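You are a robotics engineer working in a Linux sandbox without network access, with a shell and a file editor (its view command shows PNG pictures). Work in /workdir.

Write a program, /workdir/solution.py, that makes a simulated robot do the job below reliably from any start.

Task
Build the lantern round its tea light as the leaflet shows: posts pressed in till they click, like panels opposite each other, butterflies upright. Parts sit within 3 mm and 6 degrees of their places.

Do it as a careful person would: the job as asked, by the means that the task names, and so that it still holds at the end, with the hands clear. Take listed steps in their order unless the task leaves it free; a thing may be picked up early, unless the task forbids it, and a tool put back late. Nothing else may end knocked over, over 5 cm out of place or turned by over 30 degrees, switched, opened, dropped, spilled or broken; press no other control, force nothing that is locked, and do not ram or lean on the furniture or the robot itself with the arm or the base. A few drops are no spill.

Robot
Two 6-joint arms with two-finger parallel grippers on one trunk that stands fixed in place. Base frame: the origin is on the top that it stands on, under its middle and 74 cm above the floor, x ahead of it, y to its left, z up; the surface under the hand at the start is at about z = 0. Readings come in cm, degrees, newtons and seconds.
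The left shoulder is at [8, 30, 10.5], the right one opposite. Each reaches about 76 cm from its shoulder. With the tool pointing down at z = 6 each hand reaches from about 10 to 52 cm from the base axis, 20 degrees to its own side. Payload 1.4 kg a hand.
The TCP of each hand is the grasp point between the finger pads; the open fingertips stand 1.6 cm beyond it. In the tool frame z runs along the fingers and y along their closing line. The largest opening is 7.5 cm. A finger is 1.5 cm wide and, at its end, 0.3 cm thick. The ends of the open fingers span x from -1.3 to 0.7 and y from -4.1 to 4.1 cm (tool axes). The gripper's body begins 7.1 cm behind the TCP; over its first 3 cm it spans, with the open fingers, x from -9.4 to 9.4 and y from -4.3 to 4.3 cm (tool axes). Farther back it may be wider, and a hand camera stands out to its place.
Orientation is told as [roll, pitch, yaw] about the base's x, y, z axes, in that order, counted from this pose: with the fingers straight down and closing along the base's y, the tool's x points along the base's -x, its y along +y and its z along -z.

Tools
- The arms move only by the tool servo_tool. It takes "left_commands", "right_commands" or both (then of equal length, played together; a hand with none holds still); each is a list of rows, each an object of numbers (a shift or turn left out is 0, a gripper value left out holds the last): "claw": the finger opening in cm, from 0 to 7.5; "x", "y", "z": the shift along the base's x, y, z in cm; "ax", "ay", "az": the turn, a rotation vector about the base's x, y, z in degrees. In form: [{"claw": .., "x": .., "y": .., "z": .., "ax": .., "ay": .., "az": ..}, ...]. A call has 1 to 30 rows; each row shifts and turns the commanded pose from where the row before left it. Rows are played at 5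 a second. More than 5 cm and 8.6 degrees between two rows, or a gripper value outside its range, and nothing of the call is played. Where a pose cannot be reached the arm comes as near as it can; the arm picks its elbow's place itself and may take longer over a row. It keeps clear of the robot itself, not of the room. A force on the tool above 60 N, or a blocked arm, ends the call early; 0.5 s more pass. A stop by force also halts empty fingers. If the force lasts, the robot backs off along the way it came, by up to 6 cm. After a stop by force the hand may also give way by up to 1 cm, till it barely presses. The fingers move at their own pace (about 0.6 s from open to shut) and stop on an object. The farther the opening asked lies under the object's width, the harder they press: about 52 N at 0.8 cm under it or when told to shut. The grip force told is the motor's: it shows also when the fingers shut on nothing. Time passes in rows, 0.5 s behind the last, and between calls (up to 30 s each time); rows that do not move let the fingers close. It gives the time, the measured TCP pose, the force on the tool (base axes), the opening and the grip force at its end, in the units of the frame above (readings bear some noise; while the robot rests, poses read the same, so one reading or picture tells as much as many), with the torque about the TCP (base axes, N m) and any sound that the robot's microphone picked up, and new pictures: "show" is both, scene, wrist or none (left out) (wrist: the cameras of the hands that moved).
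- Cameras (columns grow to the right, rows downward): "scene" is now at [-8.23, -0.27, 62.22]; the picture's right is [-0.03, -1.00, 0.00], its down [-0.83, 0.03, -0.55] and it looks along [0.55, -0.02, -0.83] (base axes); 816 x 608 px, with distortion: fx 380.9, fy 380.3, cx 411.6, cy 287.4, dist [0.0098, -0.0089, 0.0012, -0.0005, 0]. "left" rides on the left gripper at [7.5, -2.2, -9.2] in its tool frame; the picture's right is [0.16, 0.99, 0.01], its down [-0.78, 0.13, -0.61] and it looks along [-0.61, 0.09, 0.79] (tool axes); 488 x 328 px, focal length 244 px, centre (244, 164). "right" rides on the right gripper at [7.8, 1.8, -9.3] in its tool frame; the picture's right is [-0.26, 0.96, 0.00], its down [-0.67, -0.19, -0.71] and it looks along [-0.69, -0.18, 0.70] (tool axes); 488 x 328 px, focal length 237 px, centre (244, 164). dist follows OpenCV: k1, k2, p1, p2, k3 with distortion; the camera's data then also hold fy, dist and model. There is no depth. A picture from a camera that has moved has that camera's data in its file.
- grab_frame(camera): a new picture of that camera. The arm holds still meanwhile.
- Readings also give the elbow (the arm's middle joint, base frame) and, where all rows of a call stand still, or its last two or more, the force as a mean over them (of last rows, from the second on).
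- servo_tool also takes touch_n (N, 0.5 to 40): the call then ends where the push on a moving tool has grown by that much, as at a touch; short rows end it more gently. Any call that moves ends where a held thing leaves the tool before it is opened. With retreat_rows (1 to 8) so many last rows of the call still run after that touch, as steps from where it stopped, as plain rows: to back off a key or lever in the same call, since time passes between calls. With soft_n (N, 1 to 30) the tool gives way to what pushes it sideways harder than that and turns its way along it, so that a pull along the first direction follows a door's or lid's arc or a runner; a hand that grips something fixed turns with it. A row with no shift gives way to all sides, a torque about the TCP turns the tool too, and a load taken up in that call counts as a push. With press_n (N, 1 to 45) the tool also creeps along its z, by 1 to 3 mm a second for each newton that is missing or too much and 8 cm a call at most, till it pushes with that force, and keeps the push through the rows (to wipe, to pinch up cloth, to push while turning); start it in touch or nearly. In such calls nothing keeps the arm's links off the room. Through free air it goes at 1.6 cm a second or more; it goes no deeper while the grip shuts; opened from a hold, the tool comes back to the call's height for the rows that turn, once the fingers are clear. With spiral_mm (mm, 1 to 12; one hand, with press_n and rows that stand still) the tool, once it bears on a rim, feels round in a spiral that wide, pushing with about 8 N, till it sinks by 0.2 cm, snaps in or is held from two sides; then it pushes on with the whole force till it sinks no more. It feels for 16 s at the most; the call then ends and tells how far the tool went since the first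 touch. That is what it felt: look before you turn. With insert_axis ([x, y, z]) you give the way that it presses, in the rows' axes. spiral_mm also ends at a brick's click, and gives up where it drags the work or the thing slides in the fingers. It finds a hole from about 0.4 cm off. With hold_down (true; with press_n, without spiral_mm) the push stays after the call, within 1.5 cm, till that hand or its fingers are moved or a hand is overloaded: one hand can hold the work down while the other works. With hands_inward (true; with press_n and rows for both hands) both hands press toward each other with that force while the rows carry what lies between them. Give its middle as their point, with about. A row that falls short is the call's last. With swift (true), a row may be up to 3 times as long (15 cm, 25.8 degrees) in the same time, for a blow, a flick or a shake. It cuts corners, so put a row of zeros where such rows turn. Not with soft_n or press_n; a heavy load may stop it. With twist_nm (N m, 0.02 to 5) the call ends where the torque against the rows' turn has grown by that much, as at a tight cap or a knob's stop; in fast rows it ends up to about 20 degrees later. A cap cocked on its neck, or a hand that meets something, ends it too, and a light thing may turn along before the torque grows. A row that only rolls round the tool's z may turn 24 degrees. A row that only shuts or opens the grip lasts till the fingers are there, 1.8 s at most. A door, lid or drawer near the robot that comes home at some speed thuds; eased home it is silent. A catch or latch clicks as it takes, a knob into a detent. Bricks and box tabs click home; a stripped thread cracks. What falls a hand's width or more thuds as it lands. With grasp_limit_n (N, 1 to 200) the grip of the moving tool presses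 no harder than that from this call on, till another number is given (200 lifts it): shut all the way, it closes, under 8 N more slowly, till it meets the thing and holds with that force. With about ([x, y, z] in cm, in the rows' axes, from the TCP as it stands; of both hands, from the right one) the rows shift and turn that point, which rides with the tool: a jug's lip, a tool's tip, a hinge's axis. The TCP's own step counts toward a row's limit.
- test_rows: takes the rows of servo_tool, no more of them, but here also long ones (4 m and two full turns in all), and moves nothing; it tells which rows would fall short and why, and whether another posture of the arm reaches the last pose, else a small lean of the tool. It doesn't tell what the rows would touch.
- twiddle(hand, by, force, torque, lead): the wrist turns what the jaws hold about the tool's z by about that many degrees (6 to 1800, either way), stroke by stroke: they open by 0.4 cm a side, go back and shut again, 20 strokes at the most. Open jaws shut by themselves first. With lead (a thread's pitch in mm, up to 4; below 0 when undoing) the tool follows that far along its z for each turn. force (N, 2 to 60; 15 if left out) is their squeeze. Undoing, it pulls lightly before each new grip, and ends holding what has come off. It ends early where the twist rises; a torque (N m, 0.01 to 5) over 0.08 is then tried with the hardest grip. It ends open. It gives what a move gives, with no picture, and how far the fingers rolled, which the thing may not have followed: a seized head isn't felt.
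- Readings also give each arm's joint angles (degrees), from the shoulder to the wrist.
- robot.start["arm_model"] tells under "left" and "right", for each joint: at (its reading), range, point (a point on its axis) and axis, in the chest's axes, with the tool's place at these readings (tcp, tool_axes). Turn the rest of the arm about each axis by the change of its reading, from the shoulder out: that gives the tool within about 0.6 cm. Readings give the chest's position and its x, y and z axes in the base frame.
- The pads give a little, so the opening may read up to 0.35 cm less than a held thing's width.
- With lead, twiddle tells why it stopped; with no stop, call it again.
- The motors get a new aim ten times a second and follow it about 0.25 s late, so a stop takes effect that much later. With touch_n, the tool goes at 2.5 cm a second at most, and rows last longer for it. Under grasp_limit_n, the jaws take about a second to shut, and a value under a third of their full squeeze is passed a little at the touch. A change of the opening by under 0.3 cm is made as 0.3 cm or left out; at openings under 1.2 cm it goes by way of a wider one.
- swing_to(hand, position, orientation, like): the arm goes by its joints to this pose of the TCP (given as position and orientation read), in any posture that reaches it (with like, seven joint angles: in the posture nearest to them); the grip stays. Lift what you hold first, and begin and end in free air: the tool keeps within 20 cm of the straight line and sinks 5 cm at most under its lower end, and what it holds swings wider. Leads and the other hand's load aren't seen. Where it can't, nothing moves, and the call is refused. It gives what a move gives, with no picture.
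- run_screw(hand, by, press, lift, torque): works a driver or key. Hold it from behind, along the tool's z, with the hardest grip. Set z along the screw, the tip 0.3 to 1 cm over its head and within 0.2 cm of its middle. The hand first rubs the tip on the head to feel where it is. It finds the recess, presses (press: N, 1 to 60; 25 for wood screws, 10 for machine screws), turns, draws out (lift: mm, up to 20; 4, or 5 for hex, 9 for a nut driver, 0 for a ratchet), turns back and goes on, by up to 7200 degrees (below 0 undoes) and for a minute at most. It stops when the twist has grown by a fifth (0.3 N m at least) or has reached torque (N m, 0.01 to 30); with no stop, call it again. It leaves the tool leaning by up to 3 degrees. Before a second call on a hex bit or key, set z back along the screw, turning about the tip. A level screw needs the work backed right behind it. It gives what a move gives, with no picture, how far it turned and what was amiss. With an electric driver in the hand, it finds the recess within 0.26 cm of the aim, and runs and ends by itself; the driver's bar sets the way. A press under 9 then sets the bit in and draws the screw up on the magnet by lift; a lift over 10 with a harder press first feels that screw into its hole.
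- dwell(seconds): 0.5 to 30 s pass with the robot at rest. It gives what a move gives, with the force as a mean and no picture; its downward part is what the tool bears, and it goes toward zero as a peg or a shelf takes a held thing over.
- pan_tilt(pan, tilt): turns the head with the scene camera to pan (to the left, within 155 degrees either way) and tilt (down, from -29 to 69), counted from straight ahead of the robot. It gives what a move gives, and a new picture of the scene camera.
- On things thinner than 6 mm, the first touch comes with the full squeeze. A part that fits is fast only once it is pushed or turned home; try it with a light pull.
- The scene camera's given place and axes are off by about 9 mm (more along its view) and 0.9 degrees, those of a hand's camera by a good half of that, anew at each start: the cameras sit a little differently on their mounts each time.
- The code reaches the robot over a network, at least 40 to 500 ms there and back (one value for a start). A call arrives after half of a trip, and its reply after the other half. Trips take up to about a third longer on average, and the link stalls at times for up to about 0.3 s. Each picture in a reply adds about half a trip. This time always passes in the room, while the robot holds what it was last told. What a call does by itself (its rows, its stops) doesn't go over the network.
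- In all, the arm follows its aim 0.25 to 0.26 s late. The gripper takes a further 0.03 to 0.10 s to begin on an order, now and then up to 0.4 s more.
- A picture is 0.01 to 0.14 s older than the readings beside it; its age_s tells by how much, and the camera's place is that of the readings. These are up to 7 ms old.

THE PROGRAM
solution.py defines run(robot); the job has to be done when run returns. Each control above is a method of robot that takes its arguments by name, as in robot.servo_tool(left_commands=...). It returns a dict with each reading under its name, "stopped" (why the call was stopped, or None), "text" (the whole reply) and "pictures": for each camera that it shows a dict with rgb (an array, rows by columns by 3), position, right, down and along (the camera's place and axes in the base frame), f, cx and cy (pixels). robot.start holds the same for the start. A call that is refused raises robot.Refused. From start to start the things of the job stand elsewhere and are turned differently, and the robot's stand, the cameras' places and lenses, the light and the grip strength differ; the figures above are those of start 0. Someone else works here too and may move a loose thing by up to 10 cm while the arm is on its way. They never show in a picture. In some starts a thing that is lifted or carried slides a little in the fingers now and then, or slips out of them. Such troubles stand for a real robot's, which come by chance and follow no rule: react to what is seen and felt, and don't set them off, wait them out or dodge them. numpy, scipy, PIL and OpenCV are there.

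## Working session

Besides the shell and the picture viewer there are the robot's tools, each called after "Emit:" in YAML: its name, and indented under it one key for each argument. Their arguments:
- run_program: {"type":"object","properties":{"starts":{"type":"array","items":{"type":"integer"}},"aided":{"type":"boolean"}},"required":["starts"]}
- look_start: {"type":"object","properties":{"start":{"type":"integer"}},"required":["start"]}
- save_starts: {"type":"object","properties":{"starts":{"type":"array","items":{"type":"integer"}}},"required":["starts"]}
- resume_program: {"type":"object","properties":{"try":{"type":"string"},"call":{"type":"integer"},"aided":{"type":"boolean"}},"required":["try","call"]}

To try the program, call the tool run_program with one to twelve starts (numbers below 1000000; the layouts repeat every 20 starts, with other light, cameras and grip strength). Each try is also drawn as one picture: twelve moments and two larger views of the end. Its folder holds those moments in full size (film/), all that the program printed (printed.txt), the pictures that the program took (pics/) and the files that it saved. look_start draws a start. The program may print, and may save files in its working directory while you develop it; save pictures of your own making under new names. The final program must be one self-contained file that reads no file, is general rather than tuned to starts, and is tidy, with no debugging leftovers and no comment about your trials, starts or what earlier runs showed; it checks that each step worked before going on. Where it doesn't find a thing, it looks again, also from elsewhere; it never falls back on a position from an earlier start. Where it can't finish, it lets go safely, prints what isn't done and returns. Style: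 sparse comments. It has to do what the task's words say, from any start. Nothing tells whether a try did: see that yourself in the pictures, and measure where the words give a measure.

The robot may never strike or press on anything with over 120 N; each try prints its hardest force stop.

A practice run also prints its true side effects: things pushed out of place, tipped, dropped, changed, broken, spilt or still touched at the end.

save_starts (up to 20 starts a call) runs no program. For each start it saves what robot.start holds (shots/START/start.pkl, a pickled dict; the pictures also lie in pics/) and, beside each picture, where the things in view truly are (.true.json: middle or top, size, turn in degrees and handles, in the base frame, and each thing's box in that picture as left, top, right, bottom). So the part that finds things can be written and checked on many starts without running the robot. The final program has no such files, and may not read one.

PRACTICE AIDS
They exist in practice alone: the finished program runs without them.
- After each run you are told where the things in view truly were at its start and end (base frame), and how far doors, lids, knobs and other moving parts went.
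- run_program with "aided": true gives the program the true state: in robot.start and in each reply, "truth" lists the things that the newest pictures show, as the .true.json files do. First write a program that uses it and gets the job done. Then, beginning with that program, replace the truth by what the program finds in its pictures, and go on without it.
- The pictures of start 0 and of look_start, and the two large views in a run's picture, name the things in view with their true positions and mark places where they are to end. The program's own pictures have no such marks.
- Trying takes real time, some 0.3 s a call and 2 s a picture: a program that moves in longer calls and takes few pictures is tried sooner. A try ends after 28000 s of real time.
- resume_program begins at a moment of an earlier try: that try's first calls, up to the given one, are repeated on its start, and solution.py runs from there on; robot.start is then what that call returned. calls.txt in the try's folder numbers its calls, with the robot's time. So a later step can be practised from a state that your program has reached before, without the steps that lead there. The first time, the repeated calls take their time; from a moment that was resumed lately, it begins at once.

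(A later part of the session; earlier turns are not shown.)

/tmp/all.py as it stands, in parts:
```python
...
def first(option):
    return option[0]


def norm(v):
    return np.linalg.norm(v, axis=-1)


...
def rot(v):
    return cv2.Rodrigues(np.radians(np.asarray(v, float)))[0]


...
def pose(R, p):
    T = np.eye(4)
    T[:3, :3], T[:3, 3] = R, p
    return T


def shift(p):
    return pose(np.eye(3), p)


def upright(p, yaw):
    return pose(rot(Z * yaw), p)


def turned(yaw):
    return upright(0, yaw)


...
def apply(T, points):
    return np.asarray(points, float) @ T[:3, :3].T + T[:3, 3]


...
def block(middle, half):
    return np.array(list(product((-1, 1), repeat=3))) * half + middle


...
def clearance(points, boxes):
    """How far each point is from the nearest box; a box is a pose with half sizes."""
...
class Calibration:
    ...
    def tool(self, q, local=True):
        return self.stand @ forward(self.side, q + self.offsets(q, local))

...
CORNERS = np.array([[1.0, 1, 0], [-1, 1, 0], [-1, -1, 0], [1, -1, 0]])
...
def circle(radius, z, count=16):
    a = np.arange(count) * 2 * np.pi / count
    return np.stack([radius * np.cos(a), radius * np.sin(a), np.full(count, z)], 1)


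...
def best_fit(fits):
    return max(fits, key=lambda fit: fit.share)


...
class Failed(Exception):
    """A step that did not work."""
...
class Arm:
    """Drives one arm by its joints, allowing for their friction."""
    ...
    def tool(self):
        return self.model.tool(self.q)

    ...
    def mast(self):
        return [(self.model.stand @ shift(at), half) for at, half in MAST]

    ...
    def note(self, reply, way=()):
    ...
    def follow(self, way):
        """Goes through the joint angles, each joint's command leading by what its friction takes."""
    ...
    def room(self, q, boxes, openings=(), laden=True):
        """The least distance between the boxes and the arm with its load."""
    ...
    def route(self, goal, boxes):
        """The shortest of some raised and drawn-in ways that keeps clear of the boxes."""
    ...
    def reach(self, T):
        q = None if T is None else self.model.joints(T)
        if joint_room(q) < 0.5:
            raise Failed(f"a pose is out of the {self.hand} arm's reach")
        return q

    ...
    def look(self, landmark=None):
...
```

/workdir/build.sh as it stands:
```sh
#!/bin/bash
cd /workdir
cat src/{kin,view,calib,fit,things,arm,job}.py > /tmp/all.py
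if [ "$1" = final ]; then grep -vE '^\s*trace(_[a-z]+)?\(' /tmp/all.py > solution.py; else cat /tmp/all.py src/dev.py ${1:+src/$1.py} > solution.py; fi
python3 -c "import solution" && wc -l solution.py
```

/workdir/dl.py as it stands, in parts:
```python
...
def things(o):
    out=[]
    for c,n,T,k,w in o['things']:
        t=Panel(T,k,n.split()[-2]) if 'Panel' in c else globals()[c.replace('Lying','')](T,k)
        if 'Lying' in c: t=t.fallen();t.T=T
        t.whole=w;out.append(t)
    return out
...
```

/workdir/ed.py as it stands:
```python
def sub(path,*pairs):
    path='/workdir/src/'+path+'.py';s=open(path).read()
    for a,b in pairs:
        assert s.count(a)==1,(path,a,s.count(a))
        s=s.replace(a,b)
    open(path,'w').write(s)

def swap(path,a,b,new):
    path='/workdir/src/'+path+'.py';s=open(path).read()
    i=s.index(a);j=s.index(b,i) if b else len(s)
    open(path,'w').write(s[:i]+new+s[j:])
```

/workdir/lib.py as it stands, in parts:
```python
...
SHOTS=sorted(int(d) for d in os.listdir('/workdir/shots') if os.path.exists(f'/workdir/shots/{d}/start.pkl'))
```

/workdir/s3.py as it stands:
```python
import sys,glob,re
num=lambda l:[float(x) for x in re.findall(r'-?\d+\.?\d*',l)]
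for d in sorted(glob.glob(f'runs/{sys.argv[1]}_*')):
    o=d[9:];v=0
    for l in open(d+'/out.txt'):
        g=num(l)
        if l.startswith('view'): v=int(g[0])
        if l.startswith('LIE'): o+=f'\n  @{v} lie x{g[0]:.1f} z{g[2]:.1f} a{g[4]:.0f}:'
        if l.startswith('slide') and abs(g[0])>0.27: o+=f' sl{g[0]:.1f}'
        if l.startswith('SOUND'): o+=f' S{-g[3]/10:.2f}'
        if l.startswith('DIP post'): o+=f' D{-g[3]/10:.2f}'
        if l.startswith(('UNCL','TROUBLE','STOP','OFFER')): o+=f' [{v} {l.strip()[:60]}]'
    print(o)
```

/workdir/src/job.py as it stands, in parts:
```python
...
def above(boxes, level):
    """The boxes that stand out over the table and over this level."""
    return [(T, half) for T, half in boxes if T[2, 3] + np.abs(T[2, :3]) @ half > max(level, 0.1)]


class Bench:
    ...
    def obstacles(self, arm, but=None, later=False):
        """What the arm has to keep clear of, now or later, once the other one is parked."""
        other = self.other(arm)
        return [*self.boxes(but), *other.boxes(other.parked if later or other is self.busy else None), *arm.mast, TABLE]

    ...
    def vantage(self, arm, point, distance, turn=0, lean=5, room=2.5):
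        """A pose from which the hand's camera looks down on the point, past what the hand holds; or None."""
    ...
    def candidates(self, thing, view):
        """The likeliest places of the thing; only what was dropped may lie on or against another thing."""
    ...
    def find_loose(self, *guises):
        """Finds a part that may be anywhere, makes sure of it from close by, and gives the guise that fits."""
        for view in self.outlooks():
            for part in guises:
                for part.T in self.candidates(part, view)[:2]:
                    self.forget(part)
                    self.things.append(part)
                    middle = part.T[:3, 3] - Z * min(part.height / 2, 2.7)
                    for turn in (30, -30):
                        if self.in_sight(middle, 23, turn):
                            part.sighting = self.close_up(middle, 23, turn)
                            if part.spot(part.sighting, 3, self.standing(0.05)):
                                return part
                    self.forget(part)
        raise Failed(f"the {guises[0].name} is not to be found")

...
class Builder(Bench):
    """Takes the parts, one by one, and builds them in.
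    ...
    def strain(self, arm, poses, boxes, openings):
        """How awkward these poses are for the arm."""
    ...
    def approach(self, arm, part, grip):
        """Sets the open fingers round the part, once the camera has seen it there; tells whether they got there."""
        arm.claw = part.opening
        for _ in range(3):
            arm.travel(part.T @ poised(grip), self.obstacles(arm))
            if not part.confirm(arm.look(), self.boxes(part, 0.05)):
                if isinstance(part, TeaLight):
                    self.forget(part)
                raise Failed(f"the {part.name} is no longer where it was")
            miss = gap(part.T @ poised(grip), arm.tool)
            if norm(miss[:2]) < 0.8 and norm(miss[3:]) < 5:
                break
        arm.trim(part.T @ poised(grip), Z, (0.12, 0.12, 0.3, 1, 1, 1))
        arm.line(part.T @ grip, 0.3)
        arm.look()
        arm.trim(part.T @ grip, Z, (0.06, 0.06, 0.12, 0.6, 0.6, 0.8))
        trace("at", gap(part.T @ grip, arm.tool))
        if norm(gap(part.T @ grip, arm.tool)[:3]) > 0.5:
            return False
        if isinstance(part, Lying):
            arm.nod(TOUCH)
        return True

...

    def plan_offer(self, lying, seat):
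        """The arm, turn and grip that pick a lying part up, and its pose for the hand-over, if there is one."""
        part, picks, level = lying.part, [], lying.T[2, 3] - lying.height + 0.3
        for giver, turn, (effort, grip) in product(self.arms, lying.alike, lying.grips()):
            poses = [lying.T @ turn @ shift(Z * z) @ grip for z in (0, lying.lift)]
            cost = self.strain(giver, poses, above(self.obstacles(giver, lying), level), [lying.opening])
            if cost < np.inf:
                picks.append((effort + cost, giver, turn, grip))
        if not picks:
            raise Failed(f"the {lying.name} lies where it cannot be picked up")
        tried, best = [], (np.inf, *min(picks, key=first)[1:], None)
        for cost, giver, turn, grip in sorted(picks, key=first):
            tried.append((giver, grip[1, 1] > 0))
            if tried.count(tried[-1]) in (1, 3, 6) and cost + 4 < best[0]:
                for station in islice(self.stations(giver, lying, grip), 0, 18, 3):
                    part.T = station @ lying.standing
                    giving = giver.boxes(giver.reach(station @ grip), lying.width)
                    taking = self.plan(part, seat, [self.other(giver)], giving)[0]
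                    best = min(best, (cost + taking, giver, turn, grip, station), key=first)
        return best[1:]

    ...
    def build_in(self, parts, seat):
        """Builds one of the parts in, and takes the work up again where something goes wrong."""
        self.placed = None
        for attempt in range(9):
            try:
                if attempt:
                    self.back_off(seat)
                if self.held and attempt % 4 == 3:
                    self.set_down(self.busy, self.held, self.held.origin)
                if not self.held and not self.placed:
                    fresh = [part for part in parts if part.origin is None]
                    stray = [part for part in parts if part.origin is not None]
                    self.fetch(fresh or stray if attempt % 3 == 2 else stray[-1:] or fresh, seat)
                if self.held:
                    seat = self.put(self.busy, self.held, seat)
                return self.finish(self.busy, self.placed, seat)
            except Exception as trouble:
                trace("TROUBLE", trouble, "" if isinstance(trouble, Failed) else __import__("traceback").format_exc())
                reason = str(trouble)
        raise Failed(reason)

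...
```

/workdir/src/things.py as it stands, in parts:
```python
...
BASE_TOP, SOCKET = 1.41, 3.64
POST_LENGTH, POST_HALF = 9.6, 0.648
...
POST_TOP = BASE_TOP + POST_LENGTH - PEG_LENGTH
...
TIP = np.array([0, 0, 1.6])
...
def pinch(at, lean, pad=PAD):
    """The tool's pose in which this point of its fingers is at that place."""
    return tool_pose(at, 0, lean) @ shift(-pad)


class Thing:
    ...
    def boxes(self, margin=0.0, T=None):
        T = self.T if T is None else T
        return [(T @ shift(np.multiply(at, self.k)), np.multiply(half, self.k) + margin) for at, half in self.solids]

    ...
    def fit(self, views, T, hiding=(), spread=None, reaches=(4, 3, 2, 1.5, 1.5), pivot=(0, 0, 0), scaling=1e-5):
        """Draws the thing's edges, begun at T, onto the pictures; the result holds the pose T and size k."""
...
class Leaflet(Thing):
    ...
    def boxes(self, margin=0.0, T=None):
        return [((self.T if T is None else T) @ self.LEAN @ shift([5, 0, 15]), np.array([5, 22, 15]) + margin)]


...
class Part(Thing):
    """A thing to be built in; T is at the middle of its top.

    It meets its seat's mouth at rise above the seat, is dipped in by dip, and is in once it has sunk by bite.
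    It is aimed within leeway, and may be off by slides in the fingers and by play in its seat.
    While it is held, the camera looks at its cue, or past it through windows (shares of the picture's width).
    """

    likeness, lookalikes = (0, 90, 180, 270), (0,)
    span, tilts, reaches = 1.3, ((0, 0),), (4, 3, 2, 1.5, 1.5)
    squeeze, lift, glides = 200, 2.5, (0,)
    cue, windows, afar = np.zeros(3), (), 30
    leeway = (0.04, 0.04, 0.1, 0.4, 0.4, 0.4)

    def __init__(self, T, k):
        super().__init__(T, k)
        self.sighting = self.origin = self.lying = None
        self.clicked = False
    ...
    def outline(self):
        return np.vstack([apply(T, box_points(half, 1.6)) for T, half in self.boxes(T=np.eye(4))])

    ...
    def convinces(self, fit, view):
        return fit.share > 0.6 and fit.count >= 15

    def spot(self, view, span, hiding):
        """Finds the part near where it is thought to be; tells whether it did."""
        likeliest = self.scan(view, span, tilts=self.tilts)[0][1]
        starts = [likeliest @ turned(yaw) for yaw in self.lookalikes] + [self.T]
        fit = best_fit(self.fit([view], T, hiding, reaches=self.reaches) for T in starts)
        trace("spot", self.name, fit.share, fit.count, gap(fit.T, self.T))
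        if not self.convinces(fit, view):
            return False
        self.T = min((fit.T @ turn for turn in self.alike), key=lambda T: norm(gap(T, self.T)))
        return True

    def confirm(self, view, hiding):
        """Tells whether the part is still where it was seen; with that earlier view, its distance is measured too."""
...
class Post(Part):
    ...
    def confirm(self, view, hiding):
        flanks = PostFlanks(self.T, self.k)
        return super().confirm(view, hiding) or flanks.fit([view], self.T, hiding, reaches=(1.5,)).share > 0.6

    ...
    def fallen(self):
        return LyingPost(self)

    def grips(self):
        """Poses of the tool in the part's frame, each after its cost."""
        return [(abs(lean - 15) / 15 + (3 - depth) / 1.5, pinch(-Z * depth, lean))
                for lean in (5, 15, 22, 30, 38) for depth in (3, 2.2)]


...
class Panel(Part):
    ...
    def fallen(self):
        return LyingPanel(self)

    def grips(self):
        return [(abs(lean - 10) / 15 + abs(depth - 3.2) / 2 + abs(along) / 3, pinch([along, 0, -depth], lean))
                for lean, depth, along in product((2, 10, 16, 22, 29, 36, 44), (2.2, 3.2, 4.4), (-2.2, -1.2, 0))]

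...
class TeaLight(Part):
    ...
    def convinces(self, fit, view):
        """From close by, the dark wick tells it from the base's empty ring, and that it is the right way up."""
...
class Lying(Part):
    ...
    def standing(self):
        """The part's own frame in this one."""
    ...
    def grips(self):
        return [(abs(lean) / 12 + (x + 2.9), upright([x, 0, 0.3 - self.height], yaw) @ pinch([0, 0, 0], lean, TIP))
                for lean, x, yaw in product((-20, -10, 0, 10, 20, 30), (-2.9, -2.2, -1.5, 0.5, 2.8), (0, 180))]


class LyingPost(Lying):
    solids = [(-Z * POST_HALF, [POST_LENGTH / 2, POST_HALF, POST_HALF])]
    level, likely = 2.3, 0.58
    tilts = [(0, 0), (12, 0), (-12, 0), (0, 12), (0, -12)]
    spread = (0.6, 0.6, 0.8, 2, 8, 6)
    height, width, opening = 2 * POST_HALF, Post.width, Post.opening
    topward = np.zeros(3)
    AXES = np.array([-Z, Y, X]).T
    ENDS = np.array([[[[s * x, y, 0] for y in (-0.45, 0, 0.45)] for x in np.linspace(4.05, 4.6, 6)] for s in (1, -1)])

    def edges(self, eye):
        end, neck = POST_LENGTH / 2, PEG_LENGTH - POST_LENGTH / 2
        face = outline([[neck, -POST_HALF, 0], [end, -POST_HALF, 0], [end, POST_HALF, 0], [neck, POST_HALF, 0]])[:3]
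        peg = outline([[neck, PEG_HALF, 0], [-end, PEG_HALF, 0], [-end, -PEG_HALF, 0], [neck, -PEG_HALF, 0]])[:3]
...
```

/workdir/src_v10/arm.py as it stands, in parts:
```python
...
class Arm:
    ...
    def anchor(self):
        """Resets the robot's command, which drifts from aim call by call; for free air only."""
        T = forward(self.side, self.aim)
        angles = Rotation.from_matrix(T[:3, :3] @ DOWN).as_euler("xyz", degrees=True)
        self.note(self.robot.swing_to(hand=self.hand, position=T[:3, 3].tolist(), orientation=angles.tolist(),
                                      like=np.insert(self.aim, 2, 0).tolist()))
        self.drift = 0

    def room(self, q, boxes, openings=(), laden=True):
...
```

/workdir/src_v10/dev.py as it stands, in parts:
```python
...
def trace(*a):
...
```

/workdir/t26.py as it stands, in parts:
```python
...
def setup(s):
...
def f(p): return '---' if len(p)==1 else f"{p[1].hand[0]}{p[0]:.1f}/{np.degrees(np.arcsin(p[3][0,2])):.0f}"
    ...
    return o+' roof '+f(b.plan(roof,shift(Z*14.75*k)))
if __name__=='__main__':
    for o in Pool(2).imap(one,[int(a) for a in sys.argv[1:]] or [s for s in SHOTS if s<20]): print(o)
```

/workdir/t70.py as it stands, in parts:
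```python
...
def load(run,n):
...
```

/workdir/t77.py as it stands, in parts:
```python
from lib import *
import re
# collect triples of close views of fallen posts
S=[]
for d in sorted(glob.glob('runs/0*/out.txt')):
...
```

```bash
cd /workdir && cat > /tmp/e.py <<'E'
import sys;sys.path.insert(0,'/workdir')
from ed import *
sub('things',('''        return fit.share > 0.6 and fit.count >= 15
''','''        return fit.share > self.needed and fit.count >= 15

    def plausible(self, view, T, hiding):
        """Whether a place that the search has turned up is worth a closer look."""
        return True
'''),
('    span, tilts, reaches = 1.3, ((0, 0),), (4, 3, 2, 1.5, 1.5)','    span, tilts, reaches, needed = 1.3, ((0, 0),), (4, 3, 2, 1.5, 1.5), 0.6'),
('    level, likely = 2.3, 0.58\n','    level, likely, needed = 2.3, 0.4, 0.8\n'),
('''    def spot(self, view, span, hiding):
        """Its peg''','''    def plausible(self, view, T, hiding):
        fits = [self.fit([view], T @ turned(yaw), hiding, reaches=self.reaches) for yaw in self.lookalikes]
        return self.convinces(best_fit(fits), view)

    def spot(self, view, span, hiding):
        """Its peg'''))
sub('job',('''                for part.T in self.candidates(part, view)[:2]:
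''','''                found = [T for T in self.candidates(part, view) if part.plausible(view, T, self.standing(0.05))]
                for part.T in found[:2]:
'''),
('''        raise Failed(f"the {guises[0].name} is not to be found")''','''        guises[0].needed = min(guises[0].needed, 0.72)
        raise Failed(f"the {guises[0].name} is not to be found")'''),
('''            if not part.confirm(arm.look(), self.boxes(part, 0.05)):
''','''            if not part.confirm(arm.look(), self.boxes(part, 0.05)) and not isinstance(part, LyingPost):
'''),
('for attempt in range(9):','for attempt in range(13):'))
sub('arm',('''        self.note(self.robot.swing_to(hand=self.hand, position=T[:3, 3].tolist(), orientation=angles.tolist(),
                                      like=np.insert(self.aim, 2, 0).tolist()))
        self.drift = 0
''','''        with suppress(self.robot.Refused):
            self.note(self.robot.swing_to(hand=self.hand, position=T[:3, 3].tolist(), orientation=angles.tolist(),
                                          like=np.insert(self.aim, 2, 0).tolist()))
            self.drift = 0
'''))
sub('kin',('import re\n','import re\nfrom contextlib import suppress\n'))
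E
python3 /tmp/e.py
cat > t81.py <<'E'
from t26 import *
def state(s,n):
    rng=np.random.default_rng(s*100+n);b,k=setup(s);parts=b.rack.parts
    b.things.remove(b.tea_light);b.tea_light.T=b.lantern.T@shift(Z*2.91*k);b.lantern.parts.append(b.tea_light)
    seats=sorted([shift((c*SOCKET+Z*POST_TOP)*k) for c in CORNERS],key=lambda T:-norm((b.lantern.T@T)[:2,3]-[0,20]))
    posts=[p for p in parts if p.name=='post'];rng.shuffle(posts);m=3
    for p,T in list(zip(posts,seats))[:m]: parts.remove(p);p.T=b.lantern.T@T;b.lantern.parts.append(p)
    part,seat=posts[m],seats[m]
    parts.remove(part);L=part.fallen()
    for _ in range(999):
        u=rng.random()**0.5;c=(part.T*(1-u)+b.lantern.T*u)[:2,3]+rng.normal(0,6,2);L.T=upright([*c,L.height*k],rng.uniform(0,360))
        if clearance(apply(L.T,L.outline()),b.boxes()+b.arms[0].mast).min()>0.05: break
    b.things.append(L);b.busy=b.arms[0];return b,L,seat
def one(a):
    b,L,seat=state(*a);level=L.T[2,3]-L.height+0.3
    ok=any(b.strain(g,[L.T@shift(Z*z)@G for z in (0,L.lift)],above(b.obstacles(g,L),level),[L.opening])<99 for g in b.arms for e,G in L.grips())
    im=np.full((250,300,3),255,np.uint8);f=lambda p:np.int32(np.c_[150-p[:,1]*4,250-p[:,0]*4])
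    for T,h in b.boxes()+b.arms[0].mast[:1]: cv2.polylines(im,[cv2.convexHull(f(apply(T,block(0,h))))],True,(0,0,0),1)
    cv2.fillConvexPoly(im,cv2.convexHull(f(apply(L.T,L.outline()))),(0,0,255));cv2.putText(im,str(a),(5,245),0,0.5,(255,0,0),1)
    for y in (30,-30): cv2.circle(im,tuple(f(np.array([[6,y]]))[0].tolist()),17,(0,0,0))
    return ok,im,a
if __name__=='__main__':
    R=Pool(2).map(one,[(s,n) for s in SHOTS if s<20 for n in range(8)],4);F=[r for r in R if not r[0]];print(len(F),len(R));pickle.dump([r[2] for r in F],open('unpick.pkl','wb'))
    ims=[r[1] for r in F][:20];ims+=[ims[0]*0]*(-len(ims)%5);cv2.imwrite('v/a.png',np.vstack([np.hstack(ims[i:i+5]) for i in range(0,len(ims),5)]))
E
time python3 t81.py
```

```text
25 152
real	0m23.895s
user	0m43.627s
sys	0m0.490s
```

View /workdir/v/a.png

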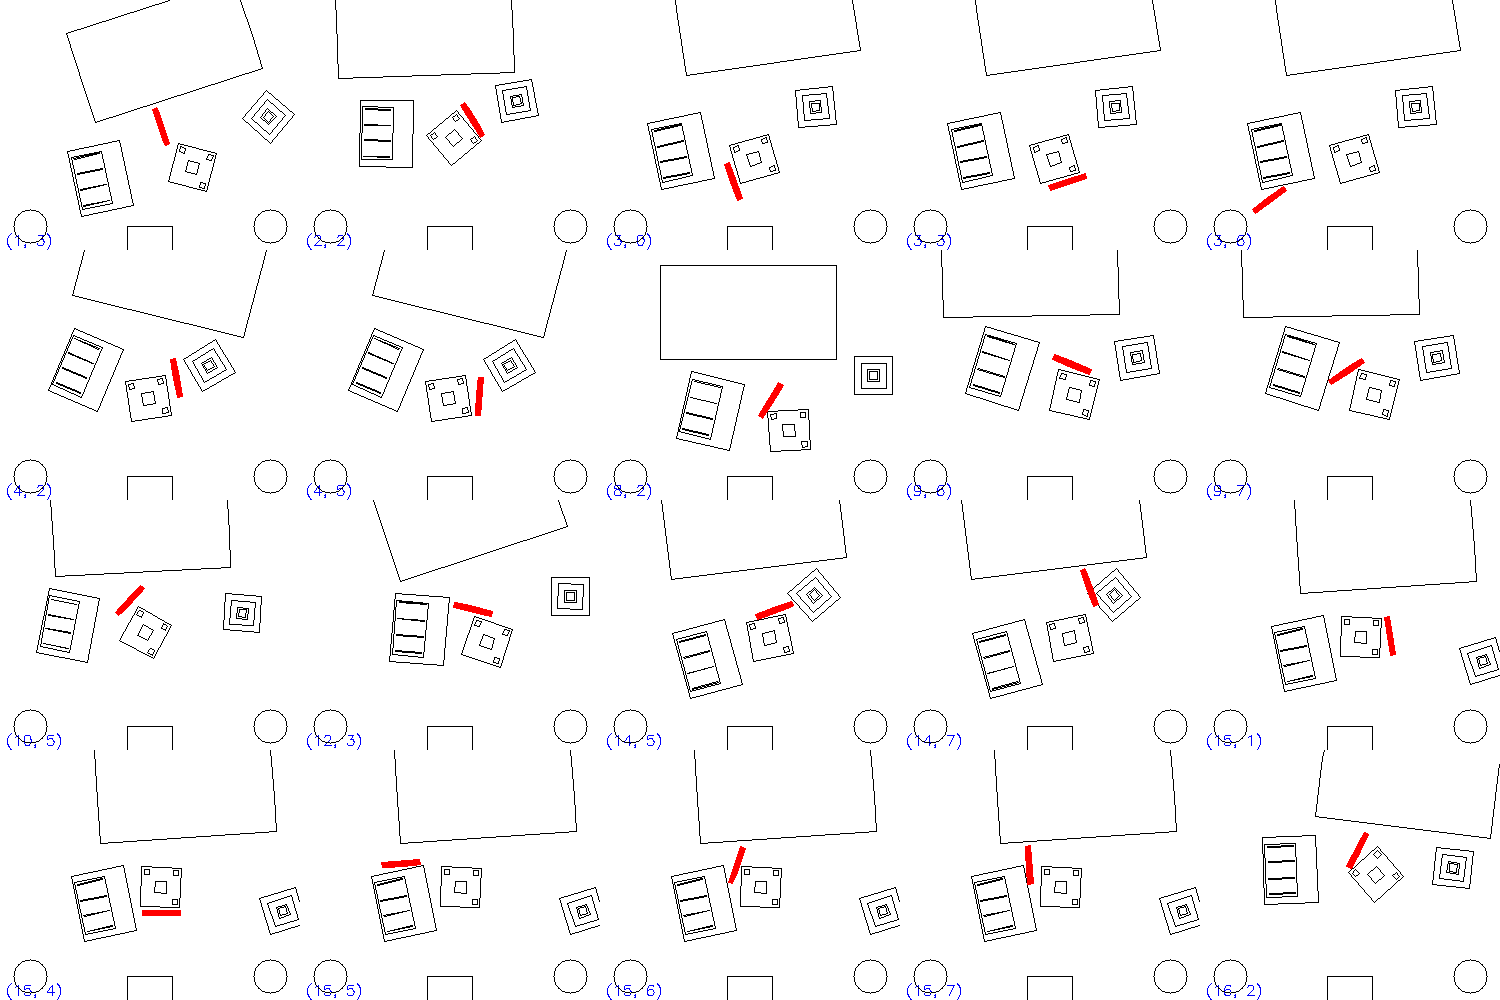

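```bash
cd /workdir && cat > t82.py <<'E'
from t81 import *
def one(a):
    b,L,seat=state(*a);level=L.T[2,3]-L.height+0.3;ok=[]
    for g in b.arms:
        bx=above(b.obstacles(g,L),level)
        for lean,x,yaw,roll,skew in product((-45,-30,-15,0,15,30,45),(-3.2,0,4),(0,180),(0,14,-14,26,-26),(0,25,-25)):
            G=upright([x,0,0.3+abs(roll)/50-L.height],yaw+skew)@pose(rot(X*roll),0)@pinch([0,0,0],lean,TIP)
            if b.strain(g,[L.T@shift(Z*z)@G for z in (0,L.lift)],bx,[L.opening])<99: ok.append((lean,x,abs(roll),abs(skew)))
    return np.array(ok).reshape(-1,4)
if __name__=='__main__':
    U=pickle.load(open('unpick.pkl','rb'));R=Pool(2).map(one,U)
    for ro in (0,14,26):
        for sk in (0,25): print(ro,sk,sum(((r[:,2]<=ro)&(r[:,3]<=sk)).any() for r in R),sum(((r[:,2]<=ro)&(r[:,3]<=sk)&(abs(r[:,0])<40)).any() for r in R),len(R))
    print([u for u,r in zip(U,R) if not len(r)])
E
time python3 t82.py
```

```text
0 0 7 5 25
0 25 19 18 25
14 0 16 16 25
14 25 20 20 25
26 0 20 20 25
26 25 23 23 25
[(14, 5), (15, 6)]
real	0m32.389s
user	1m1.628s
sys	0m0.360s
```

```bash
cd /workdir && cat > /tmp/e.py <<'E'
import sys;sys.path.insert(0,'/workdir')
from ed import *
sub('things',('''(-2.9, -2.2, -1.5, 0.5, 2.8), (0, 180))]
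''','''(-2.9, -2.2, -1.5, 0.5, 2.8), (0, 180))]

    def odd_grips(self, boxes):
        """Grips that only serve to get it out from among the boxes."""
        return []
'''),
('2 * POST_HALF, Post.width, Post.opening','2 * POST_HALF, Post.width, 3.1'),
('''    def plausible(self, view, T, hiding):
        fits''','''    def odd_grips(self, boxes):
        """Rolled and skewed ones; fingers that close askew turn it, and that takes room."""
        grips = []
        for x, skew in product((-3.2, 0, 4), (0, 25, -25)):
            at = upright(X * x, skew)
            hemmed = max(0, -clearance(apply(self.T @ at @ shift(-X * x), self.outline()), boxes).min())
            for lean, roll, yaw in product(range(-30, 31, 15), (0, 14, -14, 26, -26), (0, 180)):
                tips = at @ pose(rot(X * roll) @ rot(Z * yaw), Z * (0.3 + abs(roll) / 50 - self.height))
                effort = np.abs([lean / 15, roll / 10, skew / 12, x / 3, 10 * hemmed]).sum()
                grips.append((effort, tips @ pinch([0, 0, 0], lean, TIP)))
        return grips

    def plausible(self, view, T, hiding):
        fits'''))
swap('job','    def plan_offer(self','            tried.append(','''    def picks(self, lying, grips):
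        """The ways to pick a lying part up (cost, arm, turn and grip), the easiest first."""
        ways, level = [], lying.T[2, 3] - lying.height + 0.3
        for giver in self.arms:
            boxes = above(self.obstacles(giver, lying, later=True), level)
            for turn, (effort, grip) in product(lying.alike, grips):
                poses = [lying.T @ turn @ shift(Z * z) @ grip for z in (0, lying.lift)]
                ways.append((effort + self.strain(giver, poses, boxes, [lying.opening]), giver, turn, grip))
        return sorted((way for way in ways if way[0] < np.inf), key=first)

    def plan_offer(self, lying, seat):
        """The arm, turn and grip that pick a lying part up, and its pose for the hand-over, if there is one."""
        part, picks = lying.part, self.picks(lying, lying.grips())
        plain = picks or self.picks(lying, lying.odd_grips(self.boxes(lying)))
        if not plain:
            raise Failed(f"the {lying.name} lies where it cannot be picked up")
        tried, best = [], (np.inf, *plain[0][1:], None)
        for cost, giver, turn, grip in picks:
''')
sub('job',('plain = picks or','resorts = picks or'),('if not plain:','if not resorts:'),('*plain[0][1:]','*resorts[0][1:]'))
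E
python3 /tmp/e.py
cat > src/drop3.py <<'E'


# practice fixture: each post is let fall once, and first picked up by an odd grip
_insp=Builder.inspect;SEEN=[];RNG=[];ODD=[]
def _inspect(self,arm,part):
    if not RNG: RNG.append(np.random.default_rng(int(abs(self.robot.start['left_position'][0])*1000)))
    if isinstance(part,Post) and part not in SEEN:
        SEEN.append(part)
        if len(SEEN)>1:
            way=arm.route(arm.reach(self.vantage(arm,apply(self.lantern.T,Z*2.9),part.afar)),self.obstacles(arm))
            n=int(RNG[0].integers(len(way)//3,len(way)+1));arm.follow(way[:n])
            arm.claw=part.width+1.2;arm.follow((way+way[::-1])[n:n+4]);arm.grip(0)
            trace('DROPPED',part.name,(arm.tool@self.hold@part.foot)[:3,3]);raise Failed('test drop')
    return _insp(self,arm,part)
Builder.inspect=_inspect
_po=Builder.plan_offer
def _plan(self,lying,seat):
    if lying not in ODD:
        ODD.append(lying);g=[(e+RNG[0].uniform(0,12),G) for e,G in lying.odd_grips(self.boxes(lying)) if abs(G[1,1])<0.95]
        p=self.picks(lying,g[int(RNG[0].integers(7))::7])
        if p: trace('ODD',np.degrees(np.arcsin(p[0][3][[0,2],1])),p[0][3][0,3]);return (*p[0][1:],None)
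    return _po(self,lying,seat)
Builder.plan_offer=_plan
_g=Arm.grip
def _grip(self,o,force=200):
    _g(self,o,force)
    if o==0: trace('shut',self.opening)
Arm.grip=_grip
_steps=Builder.steps
Builder.steps=lambda self: islice(_steps(self),5)
E
./build.sh drop3; sed -i "s/('UNCL','TROUBLE','STOP','OFFER')/('UNCL','TROUBLE','STOP','OFFER','ODD','shut','DONE')/; s/if l.startswith('LIE')/if l.startswith('DROPPED'): o+='\\\\n  '\n        if l.startswith('LIE')/" s3.py
```

```text
2377 solution.py
```

Emit:
run_program:
  starts: [147,135,123,124,129,134]

```text
start 147: the program ran to its end; ended at 1108 s after 580 calls; force stops 0; side effects: none; picture: runs/037_start147/film.png
truly, at the start (base frame, cm): square lantern base middle [30.5, -13.5, 0.6], turned 11.0 degrees; teal butterfly panel middle [29.1, 10.3, 4.7], turned -114.0 degrees; purple flower panel middle [32.7, 8.7, 4.7], turned -114.0 degrees; teal butterfly panel middle [36.2, 7.1, 4.7], turned -114.0 degrees; purple flower panel middle [39.8, 5.5, 4.7], turned -114.0 degrees; white wax tea light middle [23.4, -27.6, 1.4], turned -126.0 degrees; lantern roof middle [34.0, -30.5, 3.3], turned -141.0 degrees; grooved post middle [26.2, 4.2, 4.7], turned 130.0 degrees; grooved post middle [29.8, 2.6, 4.7], turned -154.0 degrees; grooved post middle [33.3, 1.1, 4.7], turned -83.0 degrees; grooved post middle [36.9, -0.5, 4.7], turned 36.0 degrees; roof board middle [29.0, -29.6, 0.2], turned -99.0 degrees; lantern leaflet middle [58.2, -15.1, 12.1], turned -92.0 degrees; panel rack middle [33.4, 6.0, 0.8], turned -114.0 degrees; pink napkin middle [26.6, -64.2, 1.2], its own corners [[22.4, -66.7, -0.3], [18.0, -60.0, -0.3], [24.4, -52.8, -0.3], [36.3, -74.3, -0.3]], 32% lying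 open
truly, at the end (base frame, cm): square lantern base middle [30.5, -13.5, 0.6], turned 11.0 degrees; teal butterfly panel middle [29.1, 10.3, 4.7], turned -114.0 degrees; purple flower panel middle [32.7, 8.7, 4.7], turned -114.0 degrees; teal butterfly panel middle [36.3, 7.1, 4.7], turned -114.0 degrees; purple flower panel middle [39.9, 5.5, 4.7], turned -114.0 degrees; white wax tea light middle [30.6, -13.6, 1.8], turned -97.0 degrees; lantern roof middle [35.1, -31.3, 3.3], turned -145.0 degrees; grooved post middle [34.7, -16.3, 4.8], turned 12.0 degrees; grooved post middle [27.7, -17.7, 4.8], turned -168.0 degrees; grooved post middle [33.3, -9.3, 4.8], turned -169.0 degrees; grooved post middle [26.3, -10.7, 4.8], turned -168.0 degrees; roof board middle [31.4, -31.3, 0.2], turned -102.0 degrees; pink napkin middle [26.6, -64.2, 1.2], its own corners [[22.4, -66.7, -0.3], [18.0, -60.0, -0.3], [24.4, -52.8, -0.3], [36.3, -74.3, -0.3]], 32% lying open; panel rack middle [33.4, 6.0, 0.8], turned -114.0 degrees; lantern leaflet middle [58.2, -15.1, 12.1], turned -92.0 degrees

start 135: the program ran to its end; ended at 2777 s after 1182 calls; force stops 1, the hardest at 60 N; side effects: none; picture: runs/037_start135/film.png
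truly, at the start (base frame, cm): square lantern base middle [28.2, -2.7, 0.3], turned -92.0 degrees; teal butterfly panel middle [18.0, 12.5, 4.5], turned -78.0 degrees; purple flower panel middle [21.9, 13.4, 4.5], turned -78.0 degrees; teal butterfly panel middle [25.8, 14.2, 4.5], turned -78.0 degrees; purple flower panel middle [29.7, 15.0, 4.5], turned -78.0 degrees; white wax tea light middle [19.9, -21.6, 1.2], turned 4.0 degrees; lantern roof middle [22.1, -33.4, 2.8], turned 17.0 degrees; grooved post middle [19.2, 5.8, 4.5], turned 175.0 degrees; grooved post middle [23.1, 6.6, 4.5], turned -68.0 degrees; grooved post middle [27.0, 7.5, 4.5], turned 50.0 degrees; grooved post middle [30.9, 8.3, 4.5], turned 174.0 degrees; roof board middle [26.7, -25.4, -0.1], turned -87.0 degrees; lantern leaflet middle [50.1, -9.0, 12.5], turned -86.0 degrees; panel rack middle [24.1, 11.5, 0.5], turned -78.0 degrees; pink napkin middle [34.0, -57.8, 0.9], its own corners [[30.6, -61.2, -0.6], [24.7, -55.7, -0.6], [29.2, -47.2, -0.6], [45.9, -65.3, -0.6]], 32% lying open
truly, at the end (base frame, cm): square lantern base middle [28.4, -19.8, 0.7], turned 165.0 degrees; teal butterfly panel middle [17.9, 12.6, 4.5], turned -77.0 degrees; purple flower panel middle [21.6, 13.5, 4.5], turned -77.0 degrees; teal butterfly panel middle [25.3, 14.4, 4.5], turned -77.0 degrees; purple flower panel middle [29.9, 15.5, 4.5], turned -77.0 degrees; white wax tea light middle [28.5, -19.8, 1.9], turned -59.0 degrees; lantern roof middle [20.7, -36.2, 2.8], turned 3.0 degrees; grooved post middle [31.0, -23.8, 5.3], turned 76.0 degrees; grooved post middle [24.1, -22.0, 5.3], turned 165.0 degrees; grooved post middle [32.8, -19.5, 1.7], turned 13.0 degrees; grooved post middle [26.0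, -14.9, 4.8], turned -105.0 degrees; roof board middle [27.0, -30.3, -0.1], turned -105.0 degrees; pink napkin middle [34.0, -57.8, 0.9], its own corners [[30.6, -61.2, -0.6], [24.7, -55.7, -0.6], [29.2, -47.2, -0.6], [45.9, -65.3, -0.6]], 32% lying open; panel rack middle [24.2, 11.8, 0.5], turned -77.0 degrees; lantern leaflet middle [50.8, -8.8, 12.5], turned -88.0 degrees
Stopped: the base is not to be found. Not built in: post, teal panel, teal panel, purple panel, purple panel, roof.

start 123: the program ran to its end; ended at 1873 s after 923 calls; force stops 0; side effects: none; picture: runs/037_start123/film.png
truly, at the start (base frame, cm): square lantern base middle [22.8, -1.1, 0.4], turned 16.0 degrees; teal butterfly panel middle [18.6, 18.3, 4.6], turned -78.0 degrees; purple flower panel middle [22.6, 19.1, 4.6], turned -78.0 degrees; teal butterfly panel middle [26.5, 19.9, 4.6], turned -78.0 degrees; purple flower panel middle [30.5, 20.7, 4.6], turned -78.0 degrees; white wax tea light middle [38.5, -26.0, 1.2], turned 57.0 degrees; lantern roof middle [35.7, -16.4, 3.1], turned 5.0 degrees; grooved post middle [19.8, 11.4, 4.6], turned -148.0 degrees; grooved post middle [23.7, 12.3, 4.6], turned -155.0 degrees; grooved post middle [27.7, 13.1, 4.6], turned 179.0 degrees; grooved post middle [31.7, 13.9, 4.6], turned 11.0 degrees; roof board middle [31.8, -22.4, -0.1], turned -80.0 degrees; panel rack middle [24.8, 17.2, 0.5], turned -78.0 degrees; pink napkin middle [44.2, -53.1, 1.0], its own corners [[41.1, -56.9, -0.5], [34.7, -52.1, -0.5], [38.2, -43.2, -0.5], [56.8, -59.1, -0.5]], 32% lying open; lantern leaflet middle [56.1, -4.5, 12.3], turned -82.0 degrees
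truly, at the end (base frame, cm): square lantern base middle [22.8, -1.1, 0.4], turned 16.0 degrees; teal butterfly panel middle [18.4, 18.2, 4.6], turned -78.0 degrees; purple flower panel middle [22.7, 19.1, 4.6], turned -78.0 degrees; teal butterfly panel middle [26.3, 19.8, 4.6], turned -78.0 degrees; purple flower panel middle [30.6, 20.7, 4.6], turned -78.0 degrees; white wax tea light middle [22.8, -1.2, 1.6], turned 113.0 degrees; lantern roof middle [35.7, -16.4, 3.1], turned 5.0 degrees; grooved post middle [27.3, -3.6, 4.7], turned -74.0 degrees; grooved post middle [20.3, -5.6, 4.7], turned 16.0 degrees; grooved post middle [25.3, 3.4, 4.7], turned 106.0 degrees; grooved post middle [18.3, 1.4, 4.7], turned 16.0 degrees; pink napkin middle [44.2, -53.1, 1.0], its own corners [[41.1, -56.9, -0.5], [34.7, -52.1, -0.5], [38.2, -43.2, -0.5], [56.8, -59.1, -0.5]], 32% lying open; roof board middle [31.8, -22.4, -0.1], turned -80.0 degrees; panel rack middle [24.8, 17.2, 0.5], turned -78.0 degrees

start 124: the program ran to its end; ended at 1966 s after 1001 calls; force stops 0; side effects: none; picture: runs/037_start124/film.png
truly, at the start (base frame, cm): square lantern base middle [25.4, 0.4, 0.1], turned 99.0 degrees; teal butterfly panel middle [28.0, 20.4, 4.3], turned -113.0 degrees; purple flower panel middle [31.7, 18.9, 4.3], turned -113.0 degrees; teal butterfly panel middle [35.4, 17.3, 4.3], turned -113.0 degrees; purple flower panel middle [39.1, 15.8, 4.3], turned -113.0 degrees; white wax tea light middle [21.9, -18.1, 1.0], turned 58.0 degrees; lantern roof middle [33.6, -14.8, 2.6], turned 121.0 degrees; grooved post middle [25.1, 14.1, 4.3], turned 115.0 degrees; grooved post middle [28.9, 12.6, 4.3], turned 72.0 degrees; grooved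 post middle [32.6, 11.0, 4.3], turned -178.0 degrees; grooved post middle [36.3, 9.5, 4.3], turned -19.0 degrees; panel rack middle [32.5, 16.0, 0.3], turned -113.0 degrees; roof board middle [26.7, -20.3, -0.3], turned -91.0 degrees; lantern leaflet middle [55.0, -4.3, 12.1], turned -104.0 degrees; pink napkin middle [22.0, -53.2, 0.7], its own corners [[17.8, -55.5, -0.8], [13.7, -48.6, -0.8], [20.4, -41.7, -0.8], [31.4, -63.7, -0.8]], 32% lying open
truly, at the end (base frame, cm): square lantern base middle [25.4, 0.4, 0.1], turned 98.0 degrees; teal butterfly panel middle [28.7, 21.3, 4.3], turned -115.0 degrees; purple flower panel middle [32.4, 19.6, 4.3], turned -115.0 degrees; teal butterfly panel middle [36.0, 17.9, 4.3], turned -115.0 degrees; purple flower panel middle [39.6, 16.1, 4.3], turned -114.0 degrees; white wax tea light middle [25.4, 0.4, 1.3], turned 80.0 degrees; lantern roof middle [33.6, -14.8, 2.6], turned 121.0 degrees; grooved post middle [22.4, -3.7, 4.4], turned -82.0 degrees; grooved post middle [29.6, -2.6, 4.4], turned 8.0 degrees; grooved post middle [28.5, 4.6, 4.4], turned 9.0 degrees; grooved post middle [21.3, 3.5, 4.4], turned -82.0 degrees; pink napkin middle [22.0, -53.2, 0.7], its own corners [[17.8, -55.5, -0.8], [13.7, -48.6, -0.8], [20.4, -41.7, -0.8], [31.4, -63.7, -0.8]], 32% lying open; roof board middle [26.7, -20.3, -0.3], turned -91.0 degrees; panel rack middle [33.2, 16.6, 0.3], turned -115.0 degrees

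start 129: the program ran to its end; ended at 952 s after 495 calls; force stops 0; side effects: none; picture: runs/037_start129/film.png
truly, at the start (base frame, cm): square lantern base middle [26.3, -6.1, 0.4], turned -13.0 degrees; teal butterfly panel middle [27.8, 15.9, 4.8], turned -107.0 degrees; purple flower panel middle [31.8, 14.7, 4.8], turned -107.0 degrees; teal butterfly panel middle [35.9, 13.5, 4.8], turned -107.0 degrees; purple flower panel middle [39.9, 12.3, 4.8], turned -107.0 degrees; white wax tea light middle [27.1, -25.8, 1.4], turned 37.0 degrees; lantern roof middle [35.6, -21.8, 3.4], turned -171.0 degrees; grooved post middle [25.5, 9.1, 4.8], turned 19.0 degrees; grooved post middle [29.5, 7.9, 4.8], turned 106.0 degrees; grooved post middle [33.6, 6.7, 4.8], turned -149.0 degrees; grooved post middle [37.6, 5.5, 4.8], turned -152.0 degrees; roof board middle [30.0, -22.5, 0.0], turned -91.0 degrees; panel rack middle [32.9, 11.9, 0.5], turned -107.0 degrees; lantern leaflet middle [55.1, 4.9, 11.9], turned -89.0 degrees; pink napkin middle [30.0, -57.4, 0.9], its own corners [[26.0, -60.2, -0.6], [21.2, -53.7, -0.6], [27.2, -46.1, -0.6], [40.3, -66.9, -0.6]], 32% lying open
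truly, at the end (base frame, cm): square lantern base middle [26.3, -6.1, 0.4], turned -13.0 degrees; teal butterfly panel middle [27.9, 15.9, 4.8], turned -107.0 degrees; purple flower panel middle [31.3, 14.9, 4.8], turned -107.0 degrees; teal butterfly panel middle [35.4, 13.6, 4.8], turned -107.0 degrees; purple flower panel middle [40.0, 12.2, 4.8], turned -107.0 degrees; white wax tea light middle [26.2, -6.2, 1.7], turned 73.0 degrees; lantern roof middle [35.6, -21.8, 3.4], turned -171.0 degrees; grooved post middle [29.1, -10.7, 4.9], turned 77.0 degrees; grooved post middle [30.8, -3.3, 4.9], turned 167.0 degrees; grooved post middle [21.8, -9.0, 4.9], turned 167.0 degrees; grooved post middle [23.4, -1.6, 4.9], turned 168.0 degrees; pink napkin middle [30.0, -57.4, 0.9], its own corners [[26.0, -60.2, -0.6], [21.2, -53.7, -0.6], [27.2, -46.1, -0.6], [40.3, -66.9, -0.6]], 32% lying open; roof board middle [30.0, -22.5, 0.0], turned -91.0 degrees; panel rack middle [32.9, 11.9, 0.5], turned -107.0 degrees

start 134: the program ran to its end; ended at 1197 s after 593 calls; force stops 0; side effects: none; picture: runs/037_start134/film.png
truly, at the start (base frame, cm): square lantern base middle [28.0, -4.9, 0.0], turned 11.0 degrees; teal butterfly panel middle [16.5, 11.3, 4.2], turned -75.0 degrees; purple flower panel middle [20.4, 12.4, 4.2], turned -75.0 degrees; teal butterfly panel middle [24.3, 13.4, 4.2], turned -75.0 degrees; purple flower panel middle [28.2, 14.5, 4.2], turned -75.0 degrees; white wax tea light middle [28.0, -17.4, 1.0], turned 94.0 degrees; lantern roof middle [38.8, -16.0, 2.5], turned -48.0 degrees; grooved post middle [18.1, 4.6, 4.2], turned -23.0 degrees; grooved post middle [22.0, 5.6, 4.2], turned 159.0 degrees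; grooved post middle [25.9, 6.7, 4.2], turned 67.0 degrees; grooved post middle [29.8, 7.7, 4.2], turned 118.0 degrees; roof board middle [31.8, -21.3, -0.4], turned -95.0 degrees; panel rack middle [22.8, 10.6, 0.1], turned -75.0 degrees; pink napkin middle [39.0, -56.2, 0.6], its own corners [[35.8, -59.9, -0.9], [29.5, -55.0, -0.9], [33.3, -46.1, -0.9], [51.5, -62.6, -0.9]], 32% lying open; lantern leaflet middle [54.5, -1.2, 11.7], turned -83.0 degrees
truly, at the end (base frame, cm): square lantern base middle [28.1, -5.0, 0.0], turned 12.0 degrees; teal butterfly panel middle [16.4, 12.0, 4.2], turned -74.0 degrees; purple flower panel middle [20.3, 13.1, 4.2], turned -74.0 degrees; teal butterfly panel middle [24.2, 14.2, 4.2], turned -74.0 degrees; purple flower panel middle [28.0, 15.3, 4.2], turned -74.0 degrees; white wax tea light middle [28.1, -5.0, 1.2], turned 99.0 degrees; lantern roof middle [38.8, -16.0, 2.5], turned -48.0 degrees; grooved post middle [32.4, -7.8, 4.3], turned -168.0 degrees; grooved post middle [25.3, -9.3, 4.3], turned 103.0 degrees; grooved post middle [30.9, -0.7, 4.3], turned -169.0 degrees; grooved post middle [23.8, -2.1, 4.3], turned 101.0 degrees; pink napkin middle [39.0, -56.2, 0.6], its own corners [[35.8, -59.9, -0.9], [29.5, -55.0, -0.9], [33.3, -46.1, -0.9], [51.5, -62.6, -0.9]], 32% lying open; roof board middle [31.8, -21.3, -0.4], turned -95.0 degrees; panel rack middle [22.9, 11.5, 0.1], turned -74.0 degrees
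```

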